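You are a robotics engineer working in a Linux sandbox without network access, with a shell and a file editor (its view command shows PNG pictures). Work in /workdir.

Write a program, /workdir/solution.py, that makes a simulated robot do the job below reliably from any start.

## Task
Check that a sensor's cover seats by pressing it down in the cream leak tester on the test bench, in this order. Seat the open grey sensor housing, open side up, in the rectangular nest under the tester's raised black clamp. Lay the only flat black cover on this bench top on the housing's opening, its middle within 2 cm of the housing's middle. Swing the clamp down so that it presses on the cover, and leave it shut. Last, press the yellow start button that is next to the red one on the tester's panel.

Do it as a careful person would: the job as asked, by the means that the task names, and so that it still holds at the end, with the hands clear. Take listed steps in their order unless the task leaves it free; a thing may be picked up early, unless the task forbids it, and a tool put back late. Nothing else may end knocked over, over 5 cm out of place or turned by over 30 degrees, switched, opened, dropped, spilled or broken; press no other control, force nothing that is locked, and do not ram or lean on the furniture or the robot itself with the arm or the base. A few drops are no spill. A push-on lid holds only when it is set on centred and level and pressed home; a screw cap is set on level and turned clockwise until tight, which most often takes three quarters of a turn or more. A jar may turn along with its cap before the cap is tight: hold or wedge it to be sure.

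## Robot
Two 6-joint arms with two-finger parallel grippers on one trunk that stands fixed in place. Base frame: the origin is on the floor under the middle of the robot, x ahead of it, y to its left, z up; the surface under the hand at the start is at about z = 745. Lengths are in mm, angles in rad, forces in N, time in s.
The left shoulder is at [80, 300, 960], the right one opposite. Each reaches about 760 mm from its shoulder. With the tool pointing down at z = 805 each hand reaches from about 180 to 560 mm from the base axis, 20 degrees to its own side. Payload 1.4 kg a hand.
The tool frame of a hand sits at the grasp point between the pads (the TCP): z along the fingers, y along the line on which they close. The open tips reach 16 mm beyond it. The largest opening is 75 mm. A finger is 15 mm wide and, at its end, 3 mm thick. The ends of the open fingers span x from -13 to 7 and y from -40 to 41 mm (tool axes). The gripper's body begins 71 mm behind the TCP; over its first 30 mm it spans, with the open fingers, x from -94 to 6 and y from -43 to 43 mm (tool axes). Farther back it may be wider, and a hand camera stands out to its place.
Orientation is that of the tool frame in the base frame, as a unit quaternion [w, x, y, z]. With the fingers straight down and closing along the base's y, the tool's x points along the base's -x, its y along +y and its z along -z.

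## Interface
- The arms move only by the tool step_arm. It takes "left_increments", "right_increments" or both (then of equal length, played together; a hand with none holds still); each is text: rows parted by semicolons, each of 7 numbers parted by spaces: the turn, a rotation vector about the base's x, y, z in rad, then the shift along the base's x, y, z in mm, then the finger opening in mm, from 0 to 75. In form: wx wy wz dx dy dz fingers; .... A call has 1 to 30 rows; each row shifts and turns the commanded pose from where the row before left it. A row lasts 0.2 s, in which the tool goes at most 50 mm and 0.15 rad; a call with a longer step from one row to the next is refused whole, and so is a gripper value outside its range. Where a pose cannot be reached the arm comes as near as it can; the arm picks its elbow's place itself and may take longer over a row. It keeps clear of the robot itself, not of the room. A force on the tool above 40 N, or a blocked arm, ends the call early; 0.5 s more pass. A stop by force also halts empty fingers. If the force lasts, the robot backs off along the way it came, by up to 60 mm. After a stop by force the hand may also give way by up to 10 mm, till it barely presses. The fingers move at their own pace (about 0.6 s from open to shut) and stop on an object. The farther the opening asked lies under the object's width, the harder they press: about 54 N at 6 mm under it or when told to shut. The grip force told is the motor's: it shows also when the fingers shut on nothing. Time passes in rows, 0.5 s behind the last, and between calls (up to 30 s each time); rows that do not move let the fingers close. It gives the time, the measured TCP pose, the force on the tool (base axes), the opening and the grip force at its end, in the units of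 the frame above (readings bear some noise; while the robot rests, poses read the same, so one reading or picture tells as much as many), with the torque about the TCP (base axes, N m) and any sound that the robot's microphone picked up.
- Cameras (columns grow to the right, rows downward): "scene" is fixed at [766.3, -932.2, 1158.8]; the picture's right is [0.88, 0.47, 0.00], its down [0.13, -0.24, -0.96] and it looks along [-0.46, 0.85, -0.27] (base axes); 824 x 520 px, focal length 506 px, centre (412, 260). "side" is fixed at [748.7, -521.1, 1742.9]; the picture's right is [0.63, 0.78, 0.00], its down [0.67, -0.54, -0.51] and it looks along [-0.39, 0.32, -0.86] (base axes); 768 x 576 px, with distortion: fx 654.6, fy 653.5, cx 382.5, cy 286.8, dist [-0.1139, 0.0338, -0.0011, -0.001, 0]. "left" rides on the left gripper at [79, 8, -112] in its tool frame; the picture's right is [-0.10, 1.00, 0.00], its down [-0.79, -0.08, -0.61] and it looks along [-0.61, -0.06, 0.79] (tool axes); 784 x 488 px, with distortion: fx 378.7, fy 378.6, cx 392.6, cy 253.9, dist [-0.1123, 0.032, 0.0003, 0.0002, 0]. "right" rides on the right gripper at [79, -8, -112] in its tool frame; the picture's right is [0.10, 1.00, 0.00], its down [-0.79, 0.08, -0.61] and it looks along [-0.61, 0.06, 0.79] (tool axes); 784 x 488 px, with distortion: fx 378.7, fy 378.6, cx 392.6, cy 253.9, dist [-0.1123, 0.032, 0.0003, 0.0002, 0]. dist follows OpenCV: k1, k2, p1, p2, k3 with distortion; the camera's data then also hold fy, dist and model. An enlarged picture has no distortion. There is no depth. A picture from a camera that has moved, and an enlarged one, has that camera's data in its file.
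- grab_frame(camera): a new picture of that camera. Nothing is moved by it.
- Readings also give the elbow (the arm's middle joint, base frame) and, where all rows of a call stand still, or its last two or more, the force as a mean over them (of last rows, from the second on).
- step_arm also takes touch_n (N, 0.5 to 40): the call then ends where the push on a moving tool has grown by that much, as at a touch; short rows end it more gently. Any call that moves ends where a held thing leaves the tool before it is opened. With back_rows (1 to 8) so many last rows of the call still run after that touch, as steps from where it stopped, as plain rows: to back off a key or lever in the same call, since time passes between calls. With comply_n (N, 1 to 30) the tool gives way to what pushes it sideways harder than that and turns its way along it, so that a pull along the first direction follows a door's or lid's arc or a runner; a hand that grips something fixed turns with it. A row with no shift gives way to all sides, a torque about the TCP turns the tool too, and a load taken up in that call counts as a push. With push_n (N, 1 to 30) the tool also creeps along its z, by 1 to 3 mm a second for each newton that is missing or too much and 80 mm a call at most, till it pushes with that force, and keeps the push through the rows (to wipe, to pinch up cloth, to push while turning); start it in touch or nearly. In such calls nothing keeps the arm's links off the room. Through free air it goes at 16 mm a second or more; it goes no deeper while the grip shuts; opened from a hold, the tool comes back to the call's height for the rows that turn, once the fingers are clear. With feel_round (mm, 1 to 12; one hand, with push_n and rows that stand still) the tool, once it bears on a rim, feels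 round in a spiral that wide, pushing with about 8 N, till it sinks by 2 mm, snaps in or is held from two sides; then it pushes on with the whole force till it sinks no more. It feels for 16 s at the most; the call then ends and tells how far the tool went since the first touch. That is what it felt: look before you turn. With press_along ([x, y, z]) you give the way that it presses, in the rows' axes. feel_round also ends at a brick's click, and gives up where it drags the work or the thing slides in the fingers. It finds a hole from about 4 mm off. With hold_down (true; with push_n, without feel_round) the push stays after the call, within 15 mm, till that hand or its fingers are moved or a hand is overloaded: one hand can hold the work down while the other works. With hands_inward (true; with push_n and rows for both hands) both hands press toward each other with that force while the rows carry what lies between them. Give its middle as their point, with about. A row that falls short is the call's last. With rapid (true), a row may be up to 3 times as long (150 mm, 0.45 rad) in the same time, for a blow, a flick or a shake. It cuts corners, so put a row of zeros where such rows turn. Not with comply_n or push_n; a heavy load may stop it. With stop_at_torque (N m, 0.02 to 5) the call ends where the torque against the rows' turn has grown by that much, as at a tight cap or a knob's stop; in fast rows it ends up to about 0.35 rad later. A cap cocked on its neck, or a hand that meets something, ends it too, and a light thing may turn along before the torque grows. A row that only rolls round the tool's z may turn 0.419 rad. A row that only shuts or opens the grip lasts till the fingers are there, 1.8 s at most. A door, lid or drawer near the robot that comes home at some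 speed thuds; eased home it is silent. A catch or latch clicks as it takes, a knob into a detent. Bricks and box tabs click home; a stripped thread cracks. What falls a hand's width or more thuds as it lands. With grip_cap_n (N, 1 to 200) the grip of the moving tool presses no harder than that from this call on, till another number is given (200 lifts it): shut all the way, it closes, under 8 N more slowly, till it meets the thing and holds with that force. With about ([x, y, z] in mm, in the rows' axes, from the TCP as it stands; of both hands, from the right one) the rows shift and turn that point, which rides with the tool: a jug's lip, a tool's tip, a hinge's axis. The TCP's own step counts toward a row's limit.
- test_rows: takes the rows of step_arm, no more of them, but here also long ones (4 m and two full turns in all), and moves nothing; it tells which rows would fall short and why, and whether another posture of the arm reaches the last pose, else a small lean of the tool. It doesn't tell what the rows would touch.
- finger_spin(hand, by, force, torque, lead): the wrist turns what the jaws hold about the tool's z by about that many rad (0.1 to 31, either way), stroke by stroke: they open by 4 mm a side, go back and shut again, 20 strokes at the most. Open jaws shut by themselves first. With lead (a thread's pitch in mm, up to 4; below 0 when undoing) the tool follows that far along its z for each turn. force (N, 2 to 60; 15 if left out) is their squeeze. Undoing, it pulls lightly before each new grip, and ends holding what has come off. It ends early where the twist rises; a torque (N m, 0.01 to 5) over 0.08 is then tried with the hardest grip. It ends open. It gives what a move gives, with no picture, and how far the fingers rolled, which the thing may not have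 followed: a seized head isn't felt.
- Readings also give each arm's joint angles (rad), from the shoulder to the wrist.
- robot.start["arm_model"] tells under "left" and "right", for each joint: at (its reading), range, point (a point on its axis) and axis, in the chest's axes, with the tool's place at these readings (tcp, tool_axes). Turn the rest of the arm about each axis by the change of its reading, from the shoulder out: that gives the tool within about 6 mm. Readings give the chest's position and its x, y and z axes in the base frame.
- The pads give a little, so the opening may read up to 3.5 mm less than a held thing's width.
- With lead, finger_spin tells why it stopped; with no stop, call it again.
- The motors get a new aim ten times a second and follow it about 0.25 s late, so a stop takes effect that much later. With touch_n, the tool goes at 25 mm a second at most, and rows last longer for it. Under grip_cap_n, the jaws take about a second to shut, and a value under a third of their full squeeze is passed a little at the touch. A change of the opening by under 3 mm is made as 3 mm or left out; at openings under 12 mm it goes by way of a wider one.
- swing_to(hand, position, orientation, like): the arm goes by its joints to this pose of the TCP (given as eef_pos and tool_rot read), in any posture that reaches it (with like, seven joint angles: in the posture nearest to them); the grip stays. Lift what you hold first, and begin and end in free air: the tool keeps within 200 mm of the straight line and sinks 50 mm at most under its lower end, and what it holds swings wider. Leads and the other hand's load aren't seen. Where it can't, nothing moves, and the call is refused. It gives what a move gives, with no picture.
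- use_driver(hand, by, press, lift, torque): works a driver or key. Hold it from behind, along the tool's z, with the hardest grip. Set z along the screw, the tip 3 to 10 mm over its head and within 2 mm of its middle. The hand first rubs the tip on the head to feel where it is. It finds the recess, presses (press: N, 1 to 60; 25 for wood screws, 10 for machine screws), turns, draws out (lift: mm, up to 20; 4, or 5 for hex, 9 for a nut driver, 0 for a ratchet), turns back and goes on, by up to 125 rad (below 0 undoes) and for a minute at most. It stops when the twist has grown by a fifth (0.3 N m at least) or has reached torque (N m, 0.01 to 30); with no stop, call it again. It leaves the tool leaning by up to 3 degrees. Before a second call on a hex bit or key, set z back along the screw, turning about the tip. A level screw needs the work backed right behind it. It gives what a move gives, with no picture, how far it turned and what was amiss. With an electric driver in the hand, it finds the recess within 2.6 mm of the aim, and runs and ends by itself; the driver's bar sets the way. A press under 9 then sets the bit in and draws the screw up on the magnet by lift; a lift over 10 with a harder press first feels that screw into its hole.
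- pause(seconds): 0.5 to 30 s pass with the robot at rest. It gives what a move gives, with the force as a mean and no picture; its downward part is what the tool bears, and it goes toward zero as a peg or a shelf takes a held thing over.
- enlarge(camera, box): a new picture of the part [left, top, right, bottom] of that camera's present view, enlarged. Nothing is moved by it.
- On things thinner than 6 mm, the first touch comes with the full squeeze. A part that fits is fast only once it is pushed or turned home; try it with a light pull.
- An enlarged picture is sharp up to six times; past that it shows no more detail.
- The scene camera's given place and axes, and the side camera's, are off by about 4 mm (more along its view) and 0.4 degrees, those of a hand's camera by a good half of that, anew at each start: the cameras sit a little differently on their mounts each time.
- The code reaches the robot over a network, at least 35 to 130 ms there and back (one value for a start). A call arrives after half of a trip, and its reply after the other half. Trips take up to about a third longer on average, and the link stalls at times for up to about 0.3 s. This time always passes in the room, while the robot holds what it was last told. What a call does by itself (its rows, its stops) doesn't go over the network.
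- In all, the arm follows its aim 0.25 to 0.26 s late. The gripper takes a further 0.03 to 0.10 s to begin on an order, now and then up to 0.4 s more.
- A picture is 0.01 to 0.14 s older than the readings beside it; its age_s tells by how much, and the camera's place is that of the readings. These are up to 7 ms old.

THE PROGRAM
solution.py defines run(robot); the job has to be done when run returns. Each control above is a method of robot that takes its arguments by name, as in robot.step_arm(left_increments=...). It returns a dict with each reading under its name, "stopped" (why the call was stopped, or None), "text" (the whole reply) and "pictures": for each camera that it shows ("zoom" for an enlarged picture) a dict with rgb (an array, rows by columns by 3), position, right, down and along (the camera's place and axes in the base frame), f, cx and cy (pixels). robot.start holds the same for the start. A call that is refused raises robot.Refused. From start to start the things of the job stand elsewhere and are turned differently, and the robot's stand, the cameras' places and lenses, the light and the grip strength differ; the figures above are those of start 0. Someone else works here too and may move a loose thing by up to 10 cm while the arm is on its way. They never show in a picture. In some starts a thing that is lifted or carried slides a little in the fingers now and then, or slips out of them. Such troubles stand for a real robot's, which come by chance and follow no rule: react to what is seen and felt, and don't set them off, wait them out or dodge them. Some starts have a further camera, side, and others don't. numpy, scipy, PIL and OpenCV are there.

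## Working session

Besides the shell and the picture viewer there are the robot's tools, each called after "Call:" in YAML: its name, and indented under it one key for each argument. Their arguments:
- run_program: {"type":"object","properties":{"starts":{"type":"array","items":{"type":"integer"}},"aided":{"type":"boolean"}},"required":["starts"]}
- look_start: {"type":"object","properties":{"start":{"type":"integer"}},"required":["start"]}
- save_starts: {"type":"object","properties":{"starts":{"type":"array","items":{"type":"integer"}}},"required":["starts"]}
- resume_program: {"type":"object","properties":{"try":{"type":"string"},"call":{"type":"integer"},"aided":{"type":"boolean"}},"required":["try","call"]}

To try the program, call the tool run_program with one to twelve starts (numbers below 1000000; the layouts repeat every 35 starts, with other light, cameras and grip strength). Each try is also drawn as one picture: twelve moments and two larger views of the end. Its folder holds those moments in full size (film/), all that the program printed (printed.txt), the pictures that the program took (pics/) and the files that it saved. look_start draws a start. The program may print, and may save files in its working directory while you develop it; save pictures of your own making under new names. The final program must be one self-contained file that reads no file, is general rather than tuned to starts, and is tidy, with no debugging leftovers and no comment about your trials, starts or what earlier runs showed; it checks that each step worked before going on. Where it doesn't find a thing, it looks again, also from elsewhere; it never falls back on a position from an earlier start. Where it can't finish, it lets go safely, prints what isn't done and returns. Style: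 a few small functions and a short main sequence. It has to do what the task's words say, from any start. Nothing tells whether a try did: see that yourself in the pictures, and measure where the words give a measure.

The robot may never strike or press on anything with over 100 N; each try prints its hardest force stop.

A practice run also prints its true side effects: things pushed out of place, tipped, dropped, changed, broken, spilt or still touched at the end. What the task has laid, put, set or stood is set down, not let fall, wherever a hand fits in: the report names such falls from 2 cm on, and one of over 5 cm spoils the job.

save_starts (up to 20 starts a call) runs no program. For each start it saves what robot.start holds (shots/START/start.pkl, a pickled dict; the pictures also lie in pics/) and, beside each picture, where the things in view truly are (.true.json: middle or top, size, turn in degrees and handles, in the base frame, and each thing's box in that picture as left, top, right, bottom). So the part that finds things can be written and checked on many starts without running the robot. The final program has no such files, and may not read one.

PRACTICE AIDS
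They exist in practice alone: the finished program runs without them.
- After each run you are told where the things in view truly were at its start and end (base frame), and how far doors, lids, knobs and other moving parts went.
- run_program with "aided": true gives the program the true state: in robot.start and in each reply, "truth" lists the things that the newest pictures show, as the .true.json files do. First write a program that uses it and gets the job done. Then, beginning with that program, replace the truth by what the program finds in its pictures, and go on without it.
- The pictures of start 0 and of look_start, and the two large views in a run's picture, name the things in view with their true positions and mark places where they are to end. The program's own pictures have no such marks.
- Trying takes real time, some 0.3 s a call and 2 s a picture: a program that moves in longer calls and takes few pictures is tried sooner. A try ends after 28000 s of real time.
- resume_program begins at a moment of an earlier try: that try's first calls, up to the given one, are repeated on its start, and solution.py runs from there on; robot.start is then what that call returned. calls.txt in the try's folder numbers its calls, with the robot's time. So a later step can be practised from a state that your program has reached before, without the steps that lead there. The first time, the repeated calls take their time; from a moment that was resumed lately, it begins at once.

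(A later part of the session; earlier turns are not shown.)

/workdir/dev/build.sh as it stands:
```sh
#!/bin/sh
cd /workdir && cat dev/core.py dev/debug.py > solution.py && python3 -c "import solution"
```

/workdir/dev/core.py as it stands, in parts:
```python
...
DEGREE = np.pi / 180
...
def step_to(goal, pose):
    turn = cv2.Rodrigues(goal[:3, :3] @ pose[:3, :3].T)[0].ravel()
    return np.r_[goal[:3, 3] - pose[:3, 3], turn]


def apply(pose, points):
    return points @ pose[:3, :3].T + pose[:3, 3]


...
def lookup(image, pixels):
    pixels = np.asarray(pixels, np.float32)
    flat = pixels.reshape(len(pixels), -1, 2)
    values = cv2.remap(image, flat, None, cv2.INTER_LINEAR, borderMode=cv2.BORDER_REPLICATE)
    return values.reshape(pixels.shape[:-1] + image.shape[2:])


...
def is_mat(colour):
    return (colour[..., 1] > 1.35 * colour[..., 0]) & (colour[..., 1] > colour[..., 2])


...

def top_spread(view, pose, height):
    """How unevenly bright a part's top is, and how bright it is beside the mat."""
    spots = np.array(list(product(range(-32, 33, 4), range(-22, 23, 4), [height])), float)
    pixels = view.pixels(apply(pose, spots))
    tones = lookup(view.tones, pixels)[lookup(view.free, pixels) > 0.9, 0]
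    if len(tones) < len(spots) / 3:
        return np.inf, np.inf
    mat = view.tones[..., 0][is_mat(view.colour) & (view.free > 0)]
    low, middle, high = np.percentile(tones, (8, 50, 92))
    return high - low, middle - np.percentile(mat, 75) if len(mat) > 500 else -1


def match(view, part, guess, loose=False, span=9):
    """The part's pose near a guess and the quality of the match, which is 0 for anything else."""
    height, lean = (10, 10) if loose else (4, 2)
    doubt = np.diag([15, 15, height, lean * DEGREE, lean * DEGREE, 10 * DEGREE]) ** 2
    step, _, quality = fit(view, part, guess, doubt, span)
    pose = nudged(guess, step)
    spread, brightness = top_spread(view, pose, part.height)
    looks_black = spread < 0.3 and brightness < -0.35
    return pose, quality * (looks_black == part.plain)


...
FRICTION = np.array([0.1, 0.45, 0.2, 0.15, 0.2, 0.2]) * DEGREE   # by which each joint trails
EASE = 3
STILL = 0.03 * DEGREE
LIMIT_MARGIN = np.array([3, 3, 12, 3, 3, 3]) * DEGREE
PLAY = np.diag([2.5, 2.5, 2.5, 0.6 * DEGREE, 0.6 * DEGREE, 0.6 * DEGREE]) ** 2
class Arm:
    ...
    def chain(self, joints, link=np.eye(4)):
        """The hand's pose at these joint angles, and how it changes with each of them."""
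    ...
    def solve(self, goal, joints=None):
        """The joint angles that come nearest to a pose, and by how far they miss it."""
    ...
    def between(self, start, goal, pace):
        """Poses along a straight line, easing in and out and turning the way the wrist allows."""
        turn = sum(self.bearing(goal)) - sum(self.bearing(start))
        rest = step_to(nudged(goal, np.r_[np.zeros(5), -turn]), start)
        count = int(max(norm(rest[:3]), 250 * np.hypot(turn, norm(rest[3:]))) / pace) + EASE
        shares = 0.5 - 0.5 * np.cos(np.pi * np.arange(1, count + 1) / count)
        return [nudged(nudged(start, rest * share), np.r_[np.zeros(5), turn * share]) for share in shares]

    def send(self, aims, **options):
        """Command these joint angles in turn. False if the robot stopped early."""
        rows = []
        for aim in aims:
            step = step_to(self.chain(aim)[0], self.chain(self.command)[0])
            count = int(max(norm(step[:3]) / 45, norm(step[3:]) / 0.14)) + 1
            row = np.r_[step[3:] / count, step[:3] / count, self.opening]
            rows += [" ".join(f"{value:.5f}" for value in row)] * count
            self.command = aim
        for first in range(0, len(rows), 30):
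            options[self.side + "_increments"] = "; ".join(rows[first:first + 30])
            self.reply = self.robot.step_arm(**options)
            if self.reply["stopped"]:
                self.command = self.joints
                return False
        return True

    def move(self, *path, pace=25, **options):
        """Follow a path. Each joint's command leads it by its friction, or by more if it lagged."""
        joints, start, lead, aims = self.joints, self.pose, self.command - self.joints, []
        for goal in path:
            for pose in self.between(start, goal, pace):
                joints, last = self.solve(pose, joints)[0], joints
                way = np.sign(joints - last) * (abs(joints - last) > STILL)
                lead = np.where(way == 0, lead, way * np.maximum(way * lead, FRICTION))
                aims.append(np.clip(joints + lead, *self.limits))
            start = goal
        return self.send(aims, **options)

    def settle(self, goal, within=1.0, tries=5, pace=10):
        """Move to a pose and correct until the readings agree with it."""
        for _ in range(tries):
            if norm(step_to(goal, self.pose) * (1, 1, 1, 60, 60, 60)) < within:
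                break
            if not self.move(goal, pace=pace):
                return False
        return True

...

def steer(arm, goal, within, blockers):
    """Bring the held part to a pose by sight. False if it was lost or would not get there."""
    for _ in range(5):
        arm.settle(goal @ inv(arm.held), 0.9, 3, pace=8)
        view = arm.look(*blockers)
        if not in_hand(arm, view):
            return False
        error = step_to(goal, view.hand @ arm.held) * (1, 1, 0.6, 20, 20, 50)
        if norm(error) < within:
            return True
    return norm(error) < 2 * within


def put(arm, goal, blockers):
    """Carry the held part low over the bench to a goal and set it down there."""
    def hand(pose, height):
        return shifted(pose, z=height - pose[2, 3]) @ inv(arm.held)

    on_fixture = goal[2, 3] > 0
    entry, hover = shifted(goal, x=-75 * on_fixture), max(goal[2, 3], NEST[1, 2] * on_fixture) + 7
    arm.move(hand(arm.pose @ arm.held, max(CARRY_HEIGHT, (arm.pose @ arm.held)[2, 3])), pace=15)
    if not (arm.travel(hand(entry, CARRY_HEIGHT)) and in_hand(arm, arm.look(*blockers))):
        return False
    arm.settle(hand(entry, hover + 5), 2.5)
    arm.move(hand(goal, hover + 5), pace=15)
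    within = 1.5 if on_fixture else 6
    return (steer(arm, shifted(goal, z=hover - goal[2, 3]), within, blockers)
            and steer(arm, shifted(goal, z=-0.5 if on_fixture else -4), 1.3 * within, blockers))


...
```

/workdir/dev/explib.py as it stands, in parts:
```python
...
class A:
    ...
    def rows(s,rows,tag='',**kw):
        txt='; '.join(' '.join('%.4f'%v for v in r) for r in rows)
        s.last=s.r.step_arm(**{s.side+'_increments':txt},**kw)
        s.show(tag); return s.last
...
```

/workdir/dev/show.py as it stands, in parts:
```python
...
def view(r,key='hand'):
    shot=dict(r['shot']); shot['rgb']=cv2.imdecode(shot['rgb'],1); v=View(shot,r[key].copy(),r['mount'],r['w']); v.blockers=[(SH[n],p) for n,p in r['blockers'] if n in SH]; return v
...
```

```bash
cd /workdir && python3 - <<'E'
s=open('dev/core.py').read()
a=s.index('    def move(self'); b=s.index('    def settle(self')
s=s[:a]+'''    def trace(self, path, pace):
        """The joint angles along a path, beginning with the present ones."""
        joints = [self.joints]
        for leg in zip((self.pose, *path), path):
            for pose in self.between(*leg, pace):
                joints.append(self.solve(pose, joints[-1])[0])
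        return np.array(joints)

    def move(self, *path, pace=25):
        """Follow a path through free air, leading the joints that go far by their friction."""
        joints, lead, aims = self.trace(path, pace), self.command - self.joints, []
        going = np.ptp(joints, axis=0) > 0.6 * DEGREE
        for last, aim in zip(joints, joints[1:]):
            way = np.sign(aim - last) * going * (abs(aim - last) > 0.03 * DEGREE)
            lead = np.where(way == 0, lead, way * np.clip(way * lead, FRICTION, 1.5 * FRICTION))
            aims.append(aim + lead)
        done = self.send(aims)
        # No joint lags this far in free air: the robot has changed the command by itself.
        self.command = np.where(abs(self.command - self.joints) > 2 * DEGREE, self.joints, self.command)
        return done

    def push(self, goal, pace=6):
        """Go toward a pose against a load, adding to the force that the joints bear already."""
        return self.send(self.trace([goal], pace)[1:] + self.command - self.joints)

'''+s[b:]
s=s.replace('''        for aim in aims:
            step = step_to(self.chain(aim)[0]''','''        for aim in np.clip(aims, *self.limits):
            step = step_to(self.chain(aim)[0]''')
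s=s.replace("def send(self, aims, **options):","def send(self, aims):").replace('''            options[self.side + "_increments"] = "; ".join(rows[first:first + 30])
            self.reply = self.robot.step_arm(**options)''','''            text = "; ".join(rows[first:first + 30])
            self.reply = self.robot.step_arm(**{self.side + "_increments": text})''')
s=s.replace("\nEASE = 3\nSTILL = 0.03 * DEGREE","").replace("/ pace) + EASE","/ pace) + 3")
s=s.replace("def settle(self, goal, within=1.0, tries=5, pace=10)","def settle(self, goal, within=1.5, tries=4, pace=10)")
s=s.replace("arm.settle(goal @ inv(arm.held), 0.9, 3, pace=8)","arm.settle(goal @ inv(arm.held), 1.2, 3, pace=8)")
s=s.replace("within = 1.5 if on_fixture else 6","within = 2 if on_fixture else 6").replace("1.3 * within, blockers","within, blockers").replace("return norm(error) < 2 * within","return norm(error) < 1.6 * within")
a=s.index('def top_spread'); b=s.index('def match(')
s=s[:a]+'''def top_spread(view, pose, height):
    """How patchy a part's top is beyond a smooth shading, and how bright it is beside the mat."""
    spots = np.array(list(product(range(-32, 33, 4), range(-22, 23, 4), [height])), float)
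    pixels = view.pixels(apply(pose, spots))
    seen = lookup(view.free, pixels) > 0.9
    if seen.mean() < 0.3:
        return np.inf, np.inf
    tones, spots = lookup(view.tones, pixels)[seen, 0], spots[seen]
    tones = np.minimum(tones, np.percentile(tones, 94))
    patches = tones - spots @ np.linalg.lstsq(spots, tones, rcond=None)[0]
    mat = view.tones[..., 0][is_mat(view.colour) & (view.free > 0)]
    brightness = np.median(tones) - np.percentile(mat, 75) if len(mat) > 500 else -1
    return np.ptp(np.percentile(patches, (8, 92))), brightness


'''+s[b:]
open('dev/core.py','w').write(s)
E
dev/build.sh
```

```text
(no output)
```

Call:
run_program:
  starts: [4,12]
  aided: true

```text
start 4: the program ran to its end; ended at 102 s after 78 calls; force stops 0; side effects: none; picture: runs/011_start4/film.png
truly, at the start (base frame, mm): sensor housing middle [374.0, -85.0, 756.0], turned -156.0 degrees; leak tester nest top [540.0, -200.0, 775.0], turned -90.0 degrees; cover middle [393.0, -364.0, 746.0], turned -22.0 degrees; leak tester clamp middle [613.0, -200.0, 900.0], turned to 85.0 degrees (shut 0.0, open 85.0); leak tester start button middle [723.0, -235.0, 995.0], slid to -0.0 (shut 0.0, open 5.0); pin press power switch middle [458.0, 265.0, 787.0], turned to 0.0 degrees (shut 0.0, open 90.0); pin press right start button middle [515.0, 250.0, 822.0], slid to -0.0 (shut 0.0, open 5.0); pin press left start button middle [515.0, 470.0, 822.0], slid to -0.0 (shut 0.0, open 5.0); pin press ram middle [594.0, 345.0, 989.0], slid to -0.0 (shut 0.0, open 68.0); connector pin row middle [594.0, 141.0, 774.0], slid to 0.0 (shut 0.0, open 6.0); capacitor middle [636.0, 162.0, 909.0], turned -89.0 degrees; capacitor middle [636.0, 118.0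, 909.0], turned -88.0 degrees; capacitor middle [682.0, 162.0, 909.0], turned -88.0 degrees; parts bin middle [649.0, 141.0, 795.0], turned -90.0 degrees; leak tester power switch middle [718.0, -395.0, 990.0], turned to 90.0 degrees (shut 0.0, open 90.0); parts bin middle [705.0, 141.0, 936.0], turned -90.0 degrees
truly, at the end (base frame, mm): sensor housing middle [538.0, -201.0, 786.0], turned -89.0 degrees; leak tester nest top [540.0, -200.0, 775.0], turned -90.0 degrees; cover middle [538.0, -201.0, 798.0], turned -90.0 degrees; leak tester clamp middle [613.0, -200.0, 900.0], turned to 85.0 degrees (shut 0.0, open 85.0); leak tester start button middle [723.0, -235.0, 995.0], slid to -0.0 (shut 0.0, open 5.0); pin press power switch middle [458.0, 265.0, 787.0], turned to 0.0 degrees (shut 0.0, open 90.0); pin press right start button middle [515.0, 250.0, 822.0], slid to -0.0 (shut 0.0, open 5.0); pin press left start button middle [515.0, 470.0, 822.0], slid to -0.0 (shut 0.0, open 5.0); pin press ram middle [594.0, 345.0, 989.0], slid to -0.0 (shut 0.0, open 68.0); relay middle [600.0, -15.0, 765.0], turned -91.0 degrees; heat sink middle [645.0, 9.0, 900.0], turned -88.0 degrees; capacitor middle [636.0, 162.0, 909.0], turned -89.0 degrees; relay middle [600.0, 32.0, 765.0], turned -92.0 degrees; parts bin middle [649.0, 9.0, 795.0], turned -90.0 degrees; capacitor middle [636.0, 118.0, 909.0], turned -88.0 degrees; leak tester power switch middle [718.0, -395.0, 990.0], turned to 90.0 degrees (shut 0.0, open 90.0)
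truly, parts that move: leak tester clamp turns from 0 (shut) to 85 (open) degrees: 85 at the start, 85 to 85 on the way, 85 at the end; leak tester start button slides from 0 (shut) to 5 (open) mm: -0 at the start, -0 to -0 on the way, -0 at the end; pin press power switch turns from 0 (shut) to 90 (open) degrees: 0 at the start, 0 to 0 on the way, 0 at the end; pin press right start button slides from 0 (shut) to 5 (open) mm: -0 at the start, -0 to -0 on the way, -0 at the end; pin press left start button slides from 0 (shut) to 5 (open) mm: -0 at the start, -0 to -0 on the way, -0 at the end; pin press ram slides from 0 (shut) to 68 (open) mm: -0 at the start, -0 to -0 on the way, -0 at the end; connector pin row slides from 0 (shut) to 6 (open) mm: 0 at the start, 0 to 0 on the way, 0 at the end; leak tester power switch turns from 0 (shut) to 90 (open) degrees: 90 at the start, 90 to 90 on the way, 90 at the end

start 12: the program ran to its end; ended at 198 s after 135 calls; force stops 1, the hardest at 40 N; side effects: none; picture: runs/011_start12/film.png
truly, at the start (base frame, mm): sensor housing middle [467.0, 150.0, 756.0], turned 29.0 degrees; leak tester nest top [540.0, -100.0, 775.0], turned -90.0 degrees; cover middle [469.0, -362.0, 746.0], turned -138.0 degrees; leak tester clamp middle [613.0, -100.0, 900.0], turned to 85.0 degrees (shut 0.0, open 85.0); leak tester start button middle [723.0, -135.0, 995.0], slid to -0.0 (shut 0.0, open 5.0); pin press power switch middle [458.0, 365.0, 787.0], turned to 0.0 degrees (shut 0.0, open 90.0); pin press right start button middle [515.0, 350.0, 822.0], slid to -0.0 (shut 0.0, open 5.0); capacitor middle [636.0, 262.0, 909.0], turned -89.0 degrees; capacitor middle [636.0, 218.0, 909.0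], turned -88.0 degrees; connector pin row middle [617.0, 241.0, 774.0], slid to 0.0 (shut 0.0, open 6.0); pin press ram middle [594.0, 445.0, 989.0], slid to -0.0 (shut 0.0, open 68.0); connector middle [617.0, 241.0, 759.0], turned -88.0 degrees; pin press left start button middle [515.0, 570.0, 822.0], slid to -0.0 (shut 0.0, open 5.0); connector pin row middle [673.0, 240.0, 774.0], slid to 0.0 (shut 0.0, open 6.0); relay middle [623.0, 132.0, 765.0], turned -92.0 degrees; parts bin middle [672.0, 241.0, 795.0], turned -90.0 degrees
truly, at the end (base frame, mm): sensor housing middle [541.0, -88.0, 789.0], turned -86.0 degrees; leak tester nest top [540.0, -100.0, 775.0], turned -90.0 degrees; cover middle [469.0, -362.0, 746.0], turned -138.0 degrees; leak tester clamp middle [613.0, -100.0, 900.0], turned to 85.0 degrees (shut 0.0, open 85.0); leak tester start button middle [723.0, -135.0, 995.0], slid to -0.0 (shut 0.0, open 5.0); pin press power switch middle [458.0, 365.0, 787.0], turned to 0.0 degrees (shut 0.0, open 90.0); pin press right start button middle [515.0, 350.0, 822.0], slid to -0.0 (shut 0.0, open 5.0); heat sink middle [645.0, 109.0, 900.0], turned -88.0 degrees; relay middle [623.0, 85.0, 765.0], turned -91.0 degrees; heat sink middle [704.0, 108.0, 900.0], turned -90.0 degrees; parts bin middle [705.0, 109.0, 936.0], turned -90.0 degrees; capacitor middle [636.0, 262.0, 909.0], turned -89.0 degrees; pin press ram middle [594.0, 445.0, 989.0], slid to -0.0 (shut 0.0, open 68.0); relay middle [623.0, 132.0, 765.0], turned -92.0 degrees; parts bin middle [672.0, 109.0, 795.0], turned -90.0 degrees; capacitor middle [636.0, 218.0, 909.0], turned -88.0 degrees
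truly, parts that move: leak tester clamp turns from 0 (shut) to 85 (open) degrees: 85 at the start, 85 to 85 on the way, 85 at the end; leak tester start button slides from 0 (shut) to 5 (open) mm: -0 at the start, -0 to -0 on the way, -0 at the end; pin press power switch turns from 0 (shut) to 90 (open) degrees: 0 at the start, 0 to 0 on the way, 0 at the end; pin press right start button slides from 0 (shut) to 5 (open) mm: -0 at the start, -0 to -0 on the way, -0 at the end; connector pin row slides from 0 (shut) to 6 (open) mm: 0 at the start, 0 to 0 on the way, 0 at the end; pin press ram slides from 0 (shut) to 68 (open) mm: -0 at the start, -0 to -0 on the way, -0 at the end; pin press left start button slides from 0 (shut) to 5 (open) mm: -0 at the start, -0 to -0 on the way, -0 at the end; leak tester power switch turns from 0 (shut) to 90 (open) degrees: 90 at the start, 90 to 90 on the way, 90 at the end
Not done: the housing would not stay in its place
```

```bash
cd /workdir && cat dev/core.py
```

```text
"""Seat the sensor housing and its cover in the leak tester, shut the clamp and press start.

Everything is planned in the work frame. Its origin lies on the bench top under the middle of the
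nest, x points toward the tester's panel, y to the left and z up. Lengths are in mm and poses are
4 x 4 matrices. The hand cameras find things by fitting edge models to their pictures, and each
picture of the tester's fixture also corrects what the arm believes about its own joints.
"""
from itertools import combinations, product

import cv2
import numpy as np
from numpy.linalg import inv, norm

DEGREE = np.pi / 180
BENCH_HEIGHT = 745
TIP = 16            # how far the fingertips reach beyond the tool's origin
WIDE = 75           # largest opening of the fingers
WIDTH = 52          # width of the housing and the cover, across which both are gripped
BENCH_FRONT = -195
CARRY_HEIGHT = 46
GOOD_MATCH = 0.68   # share of a shape's edges that a picture has to show


class Trouble(Exception):
    """The job cannot be carried on."""


# ------------------------------------------------------------------------------------ poses

def frame(shift=(0, 0, 0), turn=(0, 0, 0)):
    pose = np.eye(4)
    pose[:3, :3] = cv2.Rodrigues(np.array(turn, float))[0]
    pose[:3, 3] = shift
    return pose


def level(x, y, z, yaw=0):
    return frame((x, y, z), (0, 0, yaw * DEGREE))


def hand_at(tips, yaw=0, pitch=0):
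    """The pose with the fingertips at a point; with a pitch they lean away from the camera."""
    return level(*tips, yaw) @ frame(turn=(0, np.pi - pitch * DEGREE, 0)) @ frame((0, 0, -TIP))


def shifted(pose, x=0, y=0, z=0):
    return frame((x, y, z)) @ pose


def nudged(pose, step, pivot=None):
    """The pose after a step (shift and turn in work axes) about its origin or another pivot."""
    pivot = pose[:3, 3] if pivot is None else pivot
    return frame(pivot + step[:3], step[3:]) @ frame(-pivot) @ pose


def step_to(goal, pose):
    turn = cv2.Rodrigues(goal[:3, :3] @ pose[:3, :3].T)[0].ravel()
    return np.r_[goal[:3, 3] - pose[:3, 3], turn]


def apply(pose, points):
    return points @ pose[:3, :3].T + pose[:3, 3]


def tilt(pose):
    return np.arccos(min(1, pose[2, 2])) / DEGREE


# ------------------------------------------------------------------------------------ shapes

def block(x, y, z):
    """A box given by its extent along each axis, as its lowest and highest corner."""
    return np.array([x, y, z], float).T


def rectangle(x, y, z):
    corners = np.array([(x[0], y[0], z), (x[1], y[0], z), (x[1], y[1], z), (x[0], y[1], z)], float)
    return list(zip(corners, np.roll(corners, -1, axis=0)))


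def uprights(x, y, z):
    return [(np.array([a, b, z[0]]), np.array([a, b, z[1]])) for a in x for b in y]


def walls(outer, inner, z):
    (a, b), (c, d) = outer, inner
    return [block((-a, -c), (-b, b), z), block((c, a), (-b, b), z),
            block((-a, a), (-b, -d), z), block((-a, a), (d, b), z)]


def sampled(edges, spacing):
    """Points along the edges, each with the direction of its edge."""
    samples = []
    for start, end in edges:
        count = max(2, int(norm(end - start) / spacing))
        samples += [(start + (end - start) * (i + 0.5) / count, (end - start) / norm(end - start))
                    for i in range(count)]
    return np.array(samples, np.float32)


class Shape:
    """A thing as the camera knows it: its top outline, its other edges and its solid boxes."""

    def __init__(self, name, outline, edges, solids, spacing, plain=False):
        self.name, self.solids, self.plain = name, np.array(solids), plain
        self.outline = sampled(outline, 3 * spacing)
        self.edges = sampled(outline + edges, spacing)
        self.height = self.solids[:, 1, 2].max()


LONG, SHORT = (-36, 36), (-26, 26)
PLATE = block((-90, 130), (-100, 100), (0, 20))
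NEST = block((-38, 38), (-58.8, 58.8), (20, 35.8))
POST = block((72.4, 101), (-29.8, 29.8), (20, 71.2))
RAISED_CLAMP = [block((74, 98), (-23, 23), (71, 190)), block((50, 80), (-33, 33), (142, 190))]
NEIGHBOURS = [block((180, 500), (-290, 85), (0, 600)),          # the tester's cabinet
              block((15, 300), (145, 405), (0, 60)), block((45, 300), (145, 405), (0, 100)),
              block((75, 300), (125, 420), (0, 245)),           # parts bins and their shelf
              block((-85, 300), (415, 750), (0, 85)), block((0, 300), (450, 700), (0, 600))]  # press
FURNITURE = np.array([PLATE, NEST, POST] + RAISED_CLAMP + NEIGHBOURS)
FLOOR = 30          # height of the nest's floor

FIXTURE = Shape(
    "fixture",
    rectangle(*PLATE.T[:2], 20) + rectangle(*NEST.T[:2], 35.8),
    rectangle(*PLATE.T[:2], 1.5) + rectangle(*NEST.T[:2], 20) + uprights(*POST.T)
    + rectangle((-29.9, 29.9), (-50.9, 50.9), 35.8) + rectangle((-29.9, 29.9), (-50.9, 50.9), FLOOR)
    + rectangle(*POST.T[:2], 20) + rectangle(*POST.T[:2], 71.2),
    [PLATE, POST] + RAISED_CLAMP + NEIGHBOURS + walls((38, 58.8), (29.9, 50.9), (20, 35.8)), 4)
HOUSING = Shape(
    "housing",
    rectangle(LONG, SHORT, 22),
    rectangle((-33, 33), (-23, 23), 22) + rectangle((-33, 33), (-23, 23), 3)
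    + rectangle(LONG, SHORT, 0) + uprights(LONG, SHORT, (0, 22)),
    walls((36, 26), (33, 23), (0, 22)) + [block(LONG, SHORT, (0, 3)),
                                          block((-48, -36), (-11, 11), (0, 17)),
                                          block((36, 48), (-11, 11), (0, 17))], 2.5)
COVER = Shape(
    "cover", rectangle(LONG, SHORT, 3), rectangle(LONG, SHORT, 0),
    [block(LONG, SHORT, (0, 3))], 2.5, plain=True)


def hand_pieces(opening):
    """The hand as convex pieces in the tool frame: first those that its own camera can see."""
    def piece(*corners):
        return np.array(corners, float)

    seen = [piece(*product((7, -30), (-opening / 2 - 25, -opening / 2 + 35), (-62, -72))),
            piece(*product((2, -30), (-45, 45), (-69, -85)))]
    for side in (-1, 1):
        mirror, shift = np.array([1, side, 1]), np.array([0, opening / 2, 0])
        knuckle = [(7, 8, -12), (7, 0, -12), (-26, 0, -12), (-26, 5, -12)]
        seen += [(piece(*knuckle, *product((7, -7), (0, 3), (TIP,))) + shift) * mirror,
                 (piece(*knuckle, (7, 25, -50), (7, 25, -71), (7, 0, -71), (-55, 0, -50),
                        (-55, 25, -71)) + shift) * mirror]
    unseen = [piece(*product((-94, 6), (-43, 43), (-71, -88))),
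              piece(*product((-76, -12), (-32, 32), (-88, -190))),
              piece(*product((66, 102), (-22, 22), (-104, -138)))]
    return seen, unseen


def hand_points(opening):
    seen, unseen = hand_pieces(opening)
    return np.array([a + (b - a) * share for piece in seen + unseen
                     for a, b in combinations(piece, 2) for share in (0, 1 / 3, 2 / 3, 1)])


def clearance(points, boxes=FURNITURE):
    """The least gap between the points and the boxes; below zero where they overlap."""
    gaps = np.maximum(boxes[:, None, 0] - points, points - boxes[:, None, 1])
    return (norm(np.maximum(gaps, 0), axis=2) + np.minimum(gaps.max(axis=2), 0)).min()


def blocked(points, eye, boxes, behind=False):
    """Which points have a box between them and the eye, or also behind them."""
    ray = eye - points + 1e-6
    ends = (boxes[:, :, None] + np.array([0.3, -0.3])[:, None, None] - points) / ray
    enter, leave = ends.min(axis=1).max(axis=2), ends.max(axis=1).min(axis=2)
    return ((enter < leave) & ((leave > 0) | behind) & (enter < 1)).any(axis=0)


# ------------------------------------------------------------------------------------ vision

def camera_pose(shot):
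    u, _, vt = np.linalg.svd(np.array([shot["right"], shot["down"], shot["along"]]).T)
    pose = frame(shot["position"])
    pose[:3, :3] = u @ vt
    return pose


def lookup(image, pixels):
    pixels = np.asarray(pixels, np.float32)
    flat = pixels.reshape(len(pixels), -1, 2)
    values = cv2.remap(image, flat, None, cv2.INTER_LINEAR, borderMode=cv2.BORDER_REPLICATE)
    return values.reshape(pixels.shape[:-1] + image.shape[2:])


class View:
    """A hand camera's picture, the pose it was taken from, and what stands in its way."""

    def __init__(self, shot, hand, mount, opening):
        self.shot, self.hand, self.mount, self.blockers = shot, hand, mount, []
        self.colour = cv2.GaussianBlur(shot["rgb"].astype(np.float32), (0, 0), 0.7)
        log = np.log(self.colour + 12)
        self.tones = np.dstack([log.mean(axis=2), 1.5 * (log[..., 1] - log[..., 0])])
        fingers = np.zeros(log.shape[:2], np.uint8)
        for piece in hand_pieces(opening)[0]:
            corners = self.lens(apply(inv(mount), piece)).astype(np.int32)
            cv2.fillPoly(fingers, [cv2.convexHull(corners)], 1)
        self.free = 1 - cv2.dilate(fingers, np.ones((15, 15), np.uint8)).astype(np.float32)
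        self.free[:5] = self.free[-5:] = self.free[:, :5] = self.free[:, -5:] = 0

    @property
    def camera(self):
        return self.hand @ self.mount

    def lens(self, points):
        """Pixels of points given in the camera's frame."""
        shot, depth = self.shot, np.maximum(points[..., 2], 10)
        k1, k2, p1, p2, k3 = (float(k) for k in shot.get("dist", np.zeros(5)))
        x, y = np.clip(points[..., 0] / depth, -3, 3), np.clip(points[..., 1] / depth, -3, 3)
        r2 = x * x + y * y
        gain = 1 + r2 * (k1 + r2 * (k2 + r2 * k3))
        u = x * gain + 2 * p1 * x * y + p2 * (r2 + 2 * x * x)
        v = y * gain + 2 * p2 * x * y + p1 * (r2 + 2 * y * y)
        return np.stack([shot["cx"] + shot["f"] * u, shot["cy"] + shot.get("fy", shot["f"]) * v], -1)

    def pixels(self, points):
        return self.lens(apply(inv(self.camera), points))

    def traces(self, samples, poses):
        """Pixels and unit normals of edge samples, for each of the poses of their shape."""
        into = (inv(self.camera) @ poses).astype(np.float32)
        turn = np.swapaxes(into[..., :3, :3], -1, -2)
        points = samples[:, 0] @ turn + into[..., None, :3, 3]
        pixels = self.lens(points)
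        along = self.lens(points + samples[:, 1] @ turn) - pixels
        along /= norm(along, axis=-1, keepdims=True) + 1e-6
        return pixels, np.stack([along[..., 1], -along[..., 0]], -1)

    def visible(self, shape, pose):
        """The edge samples in plain view; of a plain shape only those on its silhouette."""
        own, eye = shape.edges[:, 0], self.camera[:3, 3]
        points = apply(pose, own)
        seen = lookup(self.free, self.pixels(points)) > 0.9
        seen &= ~blocked(own, apply(inv(pose), eye), shape.solids, shape.plain)
        for other, place in self.blockers:
            if other is not shape:
                seen &= ~blocked(apply(inv(place), points), apply(inv(place), eye), other.solids)
        return shape.edges[seen]

    def slopes(self, blur):
        smooth = cv2.GaussianBlur(self.tones, (0, 0), blur)
        return np.dstack([cv2.Sobel(smooth, -1, 1, 0), cv2.Sobel(smooth, -1, 0, 1)]) * (blur / 8)


def edge_match(view, slopes, samples, poses):
    """For each pose, how well the picture's edges run along the samples, from 0 to 1."""
    pixels, normals = view.traces(samples, poses)
    slope, nx, ny = lookup(slopes, pixels), normals[..., :1], normals[..., 1:]
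    across = norm(slope[..., :2] * nx + slope[..., 2:] * ny, axis=-1)
    along = norm(slope[..., :2] * ny - slope[..., 2:] * nx, axis=-1)
    strength = np.maximum(across - along, 0)
    free = lookup(view.free, pixels)
    return (free * strength / (strength + 0.04) + (1 - free) * 0.3).mean(axis=-1)


def nearest_edges(view, pixels, normals, radius):
    """How far along each normal the nearest clear edge lies, and whether there is one."""
    places = np.arange(-radius - 1, radius + 1.01, 0.5)
    tangents = normals[:, ::-1] * (1, -1)
    patch = (pixels[:, None, None] + normals[:, None, None] * places[:, None, None]
             + tangents[:, None, None] * np.arange(-2, 3)[:, None])
    profile = lookup(view.colour, patch).mean(axis=2)
    rise = norm(profile[:, 2:] - profile[:, :-2], axis=2) / norm(profile.mean(axis=1) + 12, axis=1)[:, None]
    before, here, after = rise[:, :-2], rise[:, 1:-1], rise[:, 2:]
    at = places[2:-2] + 0.25 * (before - after) / np.minimum(before + after - 2 * here, -1e-6)
    peak = (here >= after) & (here > before) & (here > 0.025)
    merit = peak * np.minimum(here, 0.15) * np.exp(-0.5 * (np.clip(at, -50, 50) / (0.6 * radius)) ** 2)
    best = np.arange(len(pixels)), merit.argmax(axis=1)
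    return np.where(peak[best], at[best], 0), peak[best]


def coarse_step(view, shape, pose, pivot, span):
    """The slide and turn in the shape's own plane, within span, that best match its edges."""
    samples = view.visible(shape, pose)[::3]
    if len(samples) < 8:
        return np.zeros(6)
    slides = np.arange(-span, span + 0.1, 1.5)
    turns = np.arange(-span, span + 0.1, 3) * 0.6 * DEGREE
    moves = np.array([[frame(turn=(0, 0, turn))] * len(slides) ** 2 for turn in turns])
    moves[:, :, :2, 3] = list(product(slides, slides))
    poses = pose @ moves.reshape(-1, 4, 4)
    best = poses[edge_match(view, view.slopes(1.5), samples, poses).argmax()] @ inv(pose)
    return step_to(best @ frame(pivot), frame(pivot))


def fit(view, shape, pose, doubt, span=9, pivot=None):
    """Fit a shape near a pose that is known up to the covariance doubt.

    Returns the step to the fitted pose, its covariance and the share of edges that were found.
    """
    pivot = pose[:3, 3] if pivot is None else pivot
    step, prior = coarse_step(view, shape, pose, pivot, span), inv(doubt)
    for radius in (6, 4, 3, 2, 2):
        now = nudged(pose, step, pivot)
        samples = view.visible(shape, now)
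        if len(samples) < 0.12 * len(shape.edges):
            return np.zeros(6), doubt, 0.0
        pixels, normals = view.traces(samples, now)
        away, found = nearest_edges(view, pixels, normals, radius)
        points = apply(now, samples[:, 0].astype(float))
        moves = list(np.eye(3)) + [np.cross(axis, points - pivot - step[:3]) for axis in np.eye(3)]
        slope = np.array([((view.pixels(points + move * 1e-3) - view.pixels(points)) * normals).sum(1)
                          for move in moves]).T * 1e3
        change = np.zeros(6)
        for _ in range(5):
            weight = found / (1 + ((away - slope @ change) / (radius / 4)) ** 2) / 1.5 ** 2
            firmness = slope.T @ (weight[:, None] * slope) + prior
            change = np.linalg.solve(firmness, slope.T @ (weight * away) - prior @ step)
        step = step + change
    return step, inv(firmness), (found & (abs(away - slope @ change) < 1)).mean()


def is_mat(colour):
    return (colour[..., 1] > 1.35 * colour[..., 0]) & (colour[..., 1] > colour[..., 2])


def likely_poses(view, shape, places, yaws, count):
    """The level poses at distinct places whose outline matches the picture best."""
    pixels = view.pixels(places + (0, 0, shape.outline[:, 0, 2].max()))
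    places = places[(lookup(view.free, pixels[None])[0] > 0.5)
< truncated lines 334-484 >
...ine, easing in and out and turning the way the wrist allows."""
        turn = sum(self.bearing(goal)) - sum(self.bearing(start))
        rest = step_to(nudged(goal, np.r_[np.zeros(5), -turn]), start)
        count = int(max(norm(rest[:3]), 250 * np.hypot(turn, norm(rest[3:]))) / pace) + 3
        shares = 0.5 - 0.5 * np.cos(np.pi * np.arange(1, count + 1) / count)
        return [nudged(nudged(start, rest * share), np.r_[np.zeros(5), turn * share]) for share in shares]

    def send(self, aims):
        """Command these joint angles in turn. False if the robot stopped early."""
        rows = []
        for aim in np.clip(aims, *self.limits):
            step = step_to(self.chain(aim)[0], self.chain(self.command)[0])
            count = int(max(norm(step[:3]) / 45, norm(step[3:]) / 0.14)) + 1
            row = np.r_[step[3:] / count, step[:3] / count, self.opening]
            rows += [" ".join(f"{value:.5f}" for value in row)] * count
            self.command = aim
        for first in range(0, len(rows), 30):
            text = "; ".join(rows[first:first + 30])
            self.reply = self.robot.step_arm(**{self.side + "_increments": text})
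            if self.reply["stopped"]:
                self.command = self.joints
                return False
        return True

    def trace(self, path, pace):
        """The joint angles along a path, beginning with the present ones."""
        joints = [self.joints]
        for leg in zip((self.pose, *path), path):
            for pose in self.between(*leg, pace):
                joints.append(self.solve(pose, joints[-1])[0])
        return np.array(joints)

    def move(self, *path, pace=25):
        """Follow a path through free air, leading the joints that go far by their friction."""
        joints, lead, aims = self.trace(path, pace), self.command - self.joints, []
        going = np.ptp(joints, axis=0) > 0.6 * DEGREE
        for last, aim in zip(joints, joints[1:]):
            way = np.sign(aim - last) * going * (abs(aim - last) > 0.03 * DEGREE)
            lead = np.where(way == 0, lead, way * np.clip(way * lead, FRICTION, 1.5 * FRICTION))
            aims.append(aim + lead)
        done = self.send(aims)
        # No joint lags this far in free air: the robot has changed the command by itself.
        self.command = np.where(abs(self.command - self.joints) > 2 * DEGREE, self.joints, self.command)
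        return done

    def push(self, goal, pace=6):
        """Go toward a pose against a load, adding to the force that the joints bear already."""
        return self.send(self.trace([goal], pace)[1:] + self.command - self.joints)

    def settle(self, goal, within=1.5, tries=4, pace=10):
        """Move to a pose and correct until the readings agree with it."""
        for _ in range(tries):
            if norm(step_to(goal, self.pose) * (1, 1, 1, 60, 60, 60)) < within:
                break
            if not self.move(goal, pace=pace):
                return False
        return True

    def grip(self, opening):
        self.opening = opening
        return self.send([self.command] * 3)

    def snapshot(self):
        shot = self.robot.grab_frame(camera=self.side)["pictures"][self.side]
        return View(shot, self.pose, self.mount, self.reading("gripper_width"))

    def calibrate(self, view):
        """Correct the arm's model by where the picture shows the fixture, if it does."""
        pose, slope = self.chain(self.joints + self.offsets, self.stand)
        slope = np.c_[slope, np.eye(6)[:, :3], np.r_[-pose[1, 3], pose[0, 3], 0, 0, 0, 1]]
        doubt = slope @ self.doubt @ slope.T + PLAY
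        span = 7.5 if doubt[0, 0] < 25 else 15
        step, left, quality = fit(view, FIXTURE, np.eye(4), doubt, span, pose[:3, 3])
        if quality < GOOD_MATCH:
            return False
        view.hand = inv(nudged(np.eye(4), step, pose[:3, 3])) @ view.hand
        gain = self.doubt @ slope.T @ inv(doubt)
        change = gain @ step_to(view.hand, pose)
        self.doubt -= gain @ (doubt - left) @ gain.T
        self.offsets = self.offsets + change[:6]
        self.stand = frame(change[6:9], (0, 0, change[9])) @ self.stand
        self.play = step_to(view.hand, self.chain(self.joints + self.offsets, self.stand)[0])
        return True

    def look(self, *blockers):
        view = self.snapshot()
        view.blockers = [(FIXTURE, np.eye(4)), *blockers]
        if self.load:
            view.blockers.append((self.load, view.hand @ self.held))
        view.calibrated = self.calibrate(view)
        return view

    def travel(self, goal):
        """Go to a pose, drawing back from the furniture on the way as far as it needs."""
        start, points = self.pose, hand_points(self.opening)
        if self.load:
            points = np.r_[points, apply(self.held, self.load.outline[:, 0])]

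        def cost(path):
            legs = zip([start] + path, path)
            poses = [pose for leg in legs for pose in self.between(*leg, 20)]
            return sum(1 + max(0, 20 - clearance(apply(pose, points))) ** 2 / 20 for pose in poses)

        paths = [[shifted(start, x=-a)] * (a > 0) + [shifted(goal, x=-b)] * (b > 0) + [goal]
                 for a, b in product((0, 45, 90), repeat=2)]
        return self.move(*min(paths, key=cost))

    def rest(self):
        """Withdraw to a little above and behind where the hand began."""
        place = shifted(self.locate(self.home)[0], x=-30, z=40)
        if norm(step_to(place, self.pose)[:3]) > 75:
            self.travel(place)


# ------------------------------------------------------------------------------------ planning

def grips(part):
    """Ways to hold a part across its width: their cost and the hand's pose in the part's frame."""
    for pitch, yaw in product((0, 10, -10, 20, 30), (0, 180)):
        depth = (0 if part.plain else 10) + 7 * abs(np.sin(pitch * DEGREE))
        yield abs(pitch) * (2 if part.plain else 1), hand_at((0, 0, depth), yaw, pitch)


def effort(arm, pose, opening):
    """How awkward a pose is: near the joints' limits or the furniture, or out of reach."""
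    joints, miss = arm.solve(pose)
    if miss > 1:
        return np.inf
    room = np.minimum(joints - arm.limits[0], arm.limits[1] - joints) - LIMIT_MARGIN
    gap = clearance(apply(pose, hand_points(opening)))
    return max(0, 15 - room.min() / DEGREE) + max(0, 15 - gap) + 10 * max(0, -gap)


def cheapest(options):
    return min(options, key=lambda option: option[0], default=(np.inf,))


def transfer(arm, pose, goal, ways):
    """The best way for an arm to take a part from a pose to a goal, either way round."""
    options = []
    for cost, grip in ways:
        cost += effort(arm, pose @ grip, WIDE)
        if cost < np.inf:
            options += [(cost + effort(arm, end @ grip, WIDTH), arm, grip, end)
                        for end in (goal, goal @ level(0, 0, 0, 180))]
    return cheapest(options)


def relay(arms, part, pose, goal):
    """The best way to set a part down at a free place from which the right arm can finish."""
    takes = sorted(((cost + effort(arm, pose @ grip, WIDE), arm, grip)
                    for arm in arms for cost, grip in grips(part)), key=lambda take: take[0])[:3]
    options = []
    for x, y, yaw in product((-145, -110), range(0, 300, 35), range(0, 180, 20)):
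        place = level(x, -y if part.plain else y, 0, yaw)
        outline = apply(place, part.outline[:, 0] * (1.35, 1.6, 0))
        if clearance(outline) < 12 or outline[:, 0].min() < BENCH_FRONT:
            continue
        onward = transfer(arms[0], place, goal, list(grips(part))[:2])[0]
        onward += norm(place[:2, 3] - pose[:2, 3]) / 40
        options += [(onward + cost + effort(arm, end @ grip, WIDE), arm, grip, end)
                    for cost, arm, grip in takes if onward + cost < np.inf
                    for end in (place, place @ level(0, 0, 0, 180))]
    return cheapest(options)


def plan(arms, part, pose, goal):
    """The arm, the grip and the place for the next move of a part toward its goal."""
    best = transfer(arms[0], pose, goal, grips(part))
    if best[0] > 35:
        cost, *way = relay(arms, part, pose, goal)
        best = cheapest([best, (cost + 20, *way)])
    if best[0] == np.inf:
        raise Trouble(f"the {part.name} is out of reach")
    return best[1:]


# ------------------------------------------------------------------------------------ steps

def find_fixture(right, left):
    """Set up the work frame. Returns the picture that shows the fixture."""
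    places = np.array(list(product(range(380, 700, 6), range(-500, 250, 6), [0])), float)
    for x, y, z in ((300, -150, 270), (320, -200, 200), (300, -330, 270), (300, 0, 250)):
        right.move(hand_at((x, y, z), pitch=12))
        view = right.snapshot()
        doubt = np.diag([15, 15, 6, 3 * DEGREE, 3 * DEGREE, 4 * DEGREE]) ** 2
        fits = [(fit(view, FIXTURE, guess, doubt, 9, view.hand[:3, 3]), guess)
                for guess in likely_poses(view, FIXTURE, places, np.arange(-15, 16, 2.5), 4)]
        (step, _, quality), guess = max(fits, key=lambda f: f[0][2], default=((0, 0, 0), None))
        if quality < GOOD_MATCH:
            continue
        base = right.stand
        right.stand = inv(guess) @ base
        view.hand, view.blockers = right.pose, [(FIXTURE, np.eye(4))]
        if right.calibrate(view):
            left.stand = right.stand
            return view
        right.stand = base
    raise Trouble("the tester's nest is not to be seen")


def search(arms, part, view, blockers):
    """Find a part, in a picture at hand or else from lookouts above the bench."""
    pose = find(view, part)
    right, left = arms
    lookouts = [(right, -230, -60, 270), (left, -230, 260, 270), (right, -230, -260, 270),
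                (right, -170, 30, 170), (right, -270, -100, 170), (left, -270, 220, 170),
                (left, -170, 260, 200), (right, -130, -260, 200)]
    while pose is None and lookouts:
        arm, *tips = lookouts.pop(0)
        (left if arm is right else right).rest()
        arm.travel(hand_at(tips, pitch=12))
        pose = find(arm.look(*blockers), part)
    if pose is None:
        raise Trouble(f"the {part.name} is not to be seen")
    return pose


def stand_off(arm, pose):
    """Poses that lead up from the given one, first back from anything that overhangs it."""
    points = hand_points(arm.opening)
    for back in (0, 30, 60, 90):
        low, high = shifted(pose, x=-back), shifted(pose, x=-back, z=55)
        if clearance(apply(high, points)) > 12:
            break
    return low, high


def in_hand(arm, view):
    """Measure how the part lies in the fingers. False if it is no longer there."""
    if not WIDTH - 6 < arm.reading("gripper_width") < WIDTH + 4:
        return False
    for span in (6, 18):
        pose, quality = match(view, arm.load, view.hand @ arm.held, True, span)
        if quality > GOOD_MATCH:
            arm.held = inv(view.hand) @ pose
            break
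    return True


def take(arm, part, pose, grip, blockers):
    """Grip a part, looking at it again at each stage of the way down."""
    def above():
        return shifted(pose @ grip, z=part.height + 10 - apply(grip, np.array([0, 0, TIP]))[2])

    arm.opening = WIDE
    low, high = stand_off(arm, above())
    arm.travel(high)
    pose = spot(arm.look(*blockers), part, pose, 15)
    if pose is None:
        return False
    arm.move(stand_off(arm, above())[0], above(), pace=20)
    pose = spot(arm.look(*blockers), part, pose)
    if pose is None or not arm.settle(above(), 2):
        return False
    arm.settle(shifted(pose @ grip, z=-3 * part.plain), 1.5, 3, pace=8)
    if spot(arm.look(*blockers), part, pose) is None:
        return False
    arm.grip(WIDTH - 12)
    arm.load, arm.held = part, inv(grip)
    arm.move(shifted(arm.pose, z=15), pace=8)
    return in_hand(arm, arm.look(*blockers))


def steer(arm, goal, within, blockers):
    """Bring the held part to a pose by sight. False if it was lost or would not get there."""
    for _ in range(5):
        arm.settle(goal @ inv(arm.held), 1.2, 3, pace=8)
        view = arm.look(*blockers)
        if not in_hand(arm, view):
            return False
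        error = step_to(goal, view.hand @ arm.held) * (1, 1, 0.6, 20, 20, 50)
        if norm(error) < within:
            return True
    return norm(error) < 1.6 * within


def put(arm, goal, blockers):
    """Carry the held part low over the bench to a goal and set it down there."""
    def hand(pose, height):
        return shifted(pose, z=height - pose[2, 3]) @ inv(arm.held)

    on_fixture = goal[2, 3] > 0
    entry, hover = shifted(goal, x=-75 * on_fixture), max(goal[2, 3], NEST[1, 2] * on_fixture) + 7
    arm.move(hand(arm.pose @ arm.held, max(CARRY_HEIGHT, (arm.pose @ arm.held)[2, 3])), pace=15)
    if not (arm.travel(hand(entry, CARRY_HEIGHT)) and in_hand(arm, arm.look(*blockers))):
        return False
    arm.settle(hand(entry, hover + 5), 2.5)
    arm.move(hand(goal, hover + 5), pace=15)
    within = 2 if on_fixture else 6
    return (steer(arm, shifted(goal, z=hover - goal[2, 3]), within, blockers)
            and steer(arm, shifted(goal, z=-0.5 if on_fixture else -4), within, blockers))


def let_go(arm):
    """Open the fingers a little, lift them over the part and draw them back."""
    depth = arm.load.height + 8 - apply(inv(arm.held), np.array([0, 0, TIP]))[2] if arm.load else 15
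    if arm.load:
        arm.grip(WIDTH + 8)
    arm.load = None
    clear = shifted(arm.pose, z=depth)
    arm.settle(clear, 2, 3, pace=6)
    arm.move(*stand_off(arm, clear), pace=15)


def lies_at(pose, goal):
    """Whether a part lies flat at its goal, either way round."""
    away = pose[:3, 3] - goal[:3, 3]
    return (norm(away[:2]) < 6 and abs(away[2]) < 3 and tilt(pose) < 3.5
            and abs(pose[:3, 0] @ goal[:3, 1]) < np.sin(8 * DEGREE))


def bring(arms, part, goal, view, blockers):
    """Move a part to its goal, taking it up again as often as it needs. Returns where it lies."""
    for _ in range(8):
        pose = spot(view, part, goal)
        if pose is None:
            pose = search(arms, part, view, blockers)
        if lies_at(pose, goal):
            return pose
        arm, grip, place = plan(arms, part, pose, goal)
        arms[arm is arms[0]].rest()
        if take(arm, part, pose, grip, blockers):
            put(arm, place, blockers)
        let_go(arm)
        arm.grip(WIDE)
        view = arm.look(*blockers)
    raise Trouble(f"the {part.name} would not stay in its place")


def run(robot):
    arms = right, left = Arm(robot, "right"), Arm(robot, "left")
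    try:
        overview = find_fixture(right, left)
        housing = bring(arms, HOUSING, level(0, 0, FLOOR, 90), overview, [])
        bring(arms, COVER, housing @ level(0, 0, HOUSING.height), overview, [(HOUSING, housing)])
    except (Trouble, robot.Refused) as trouble:
        print("Not done:", trouble)
```

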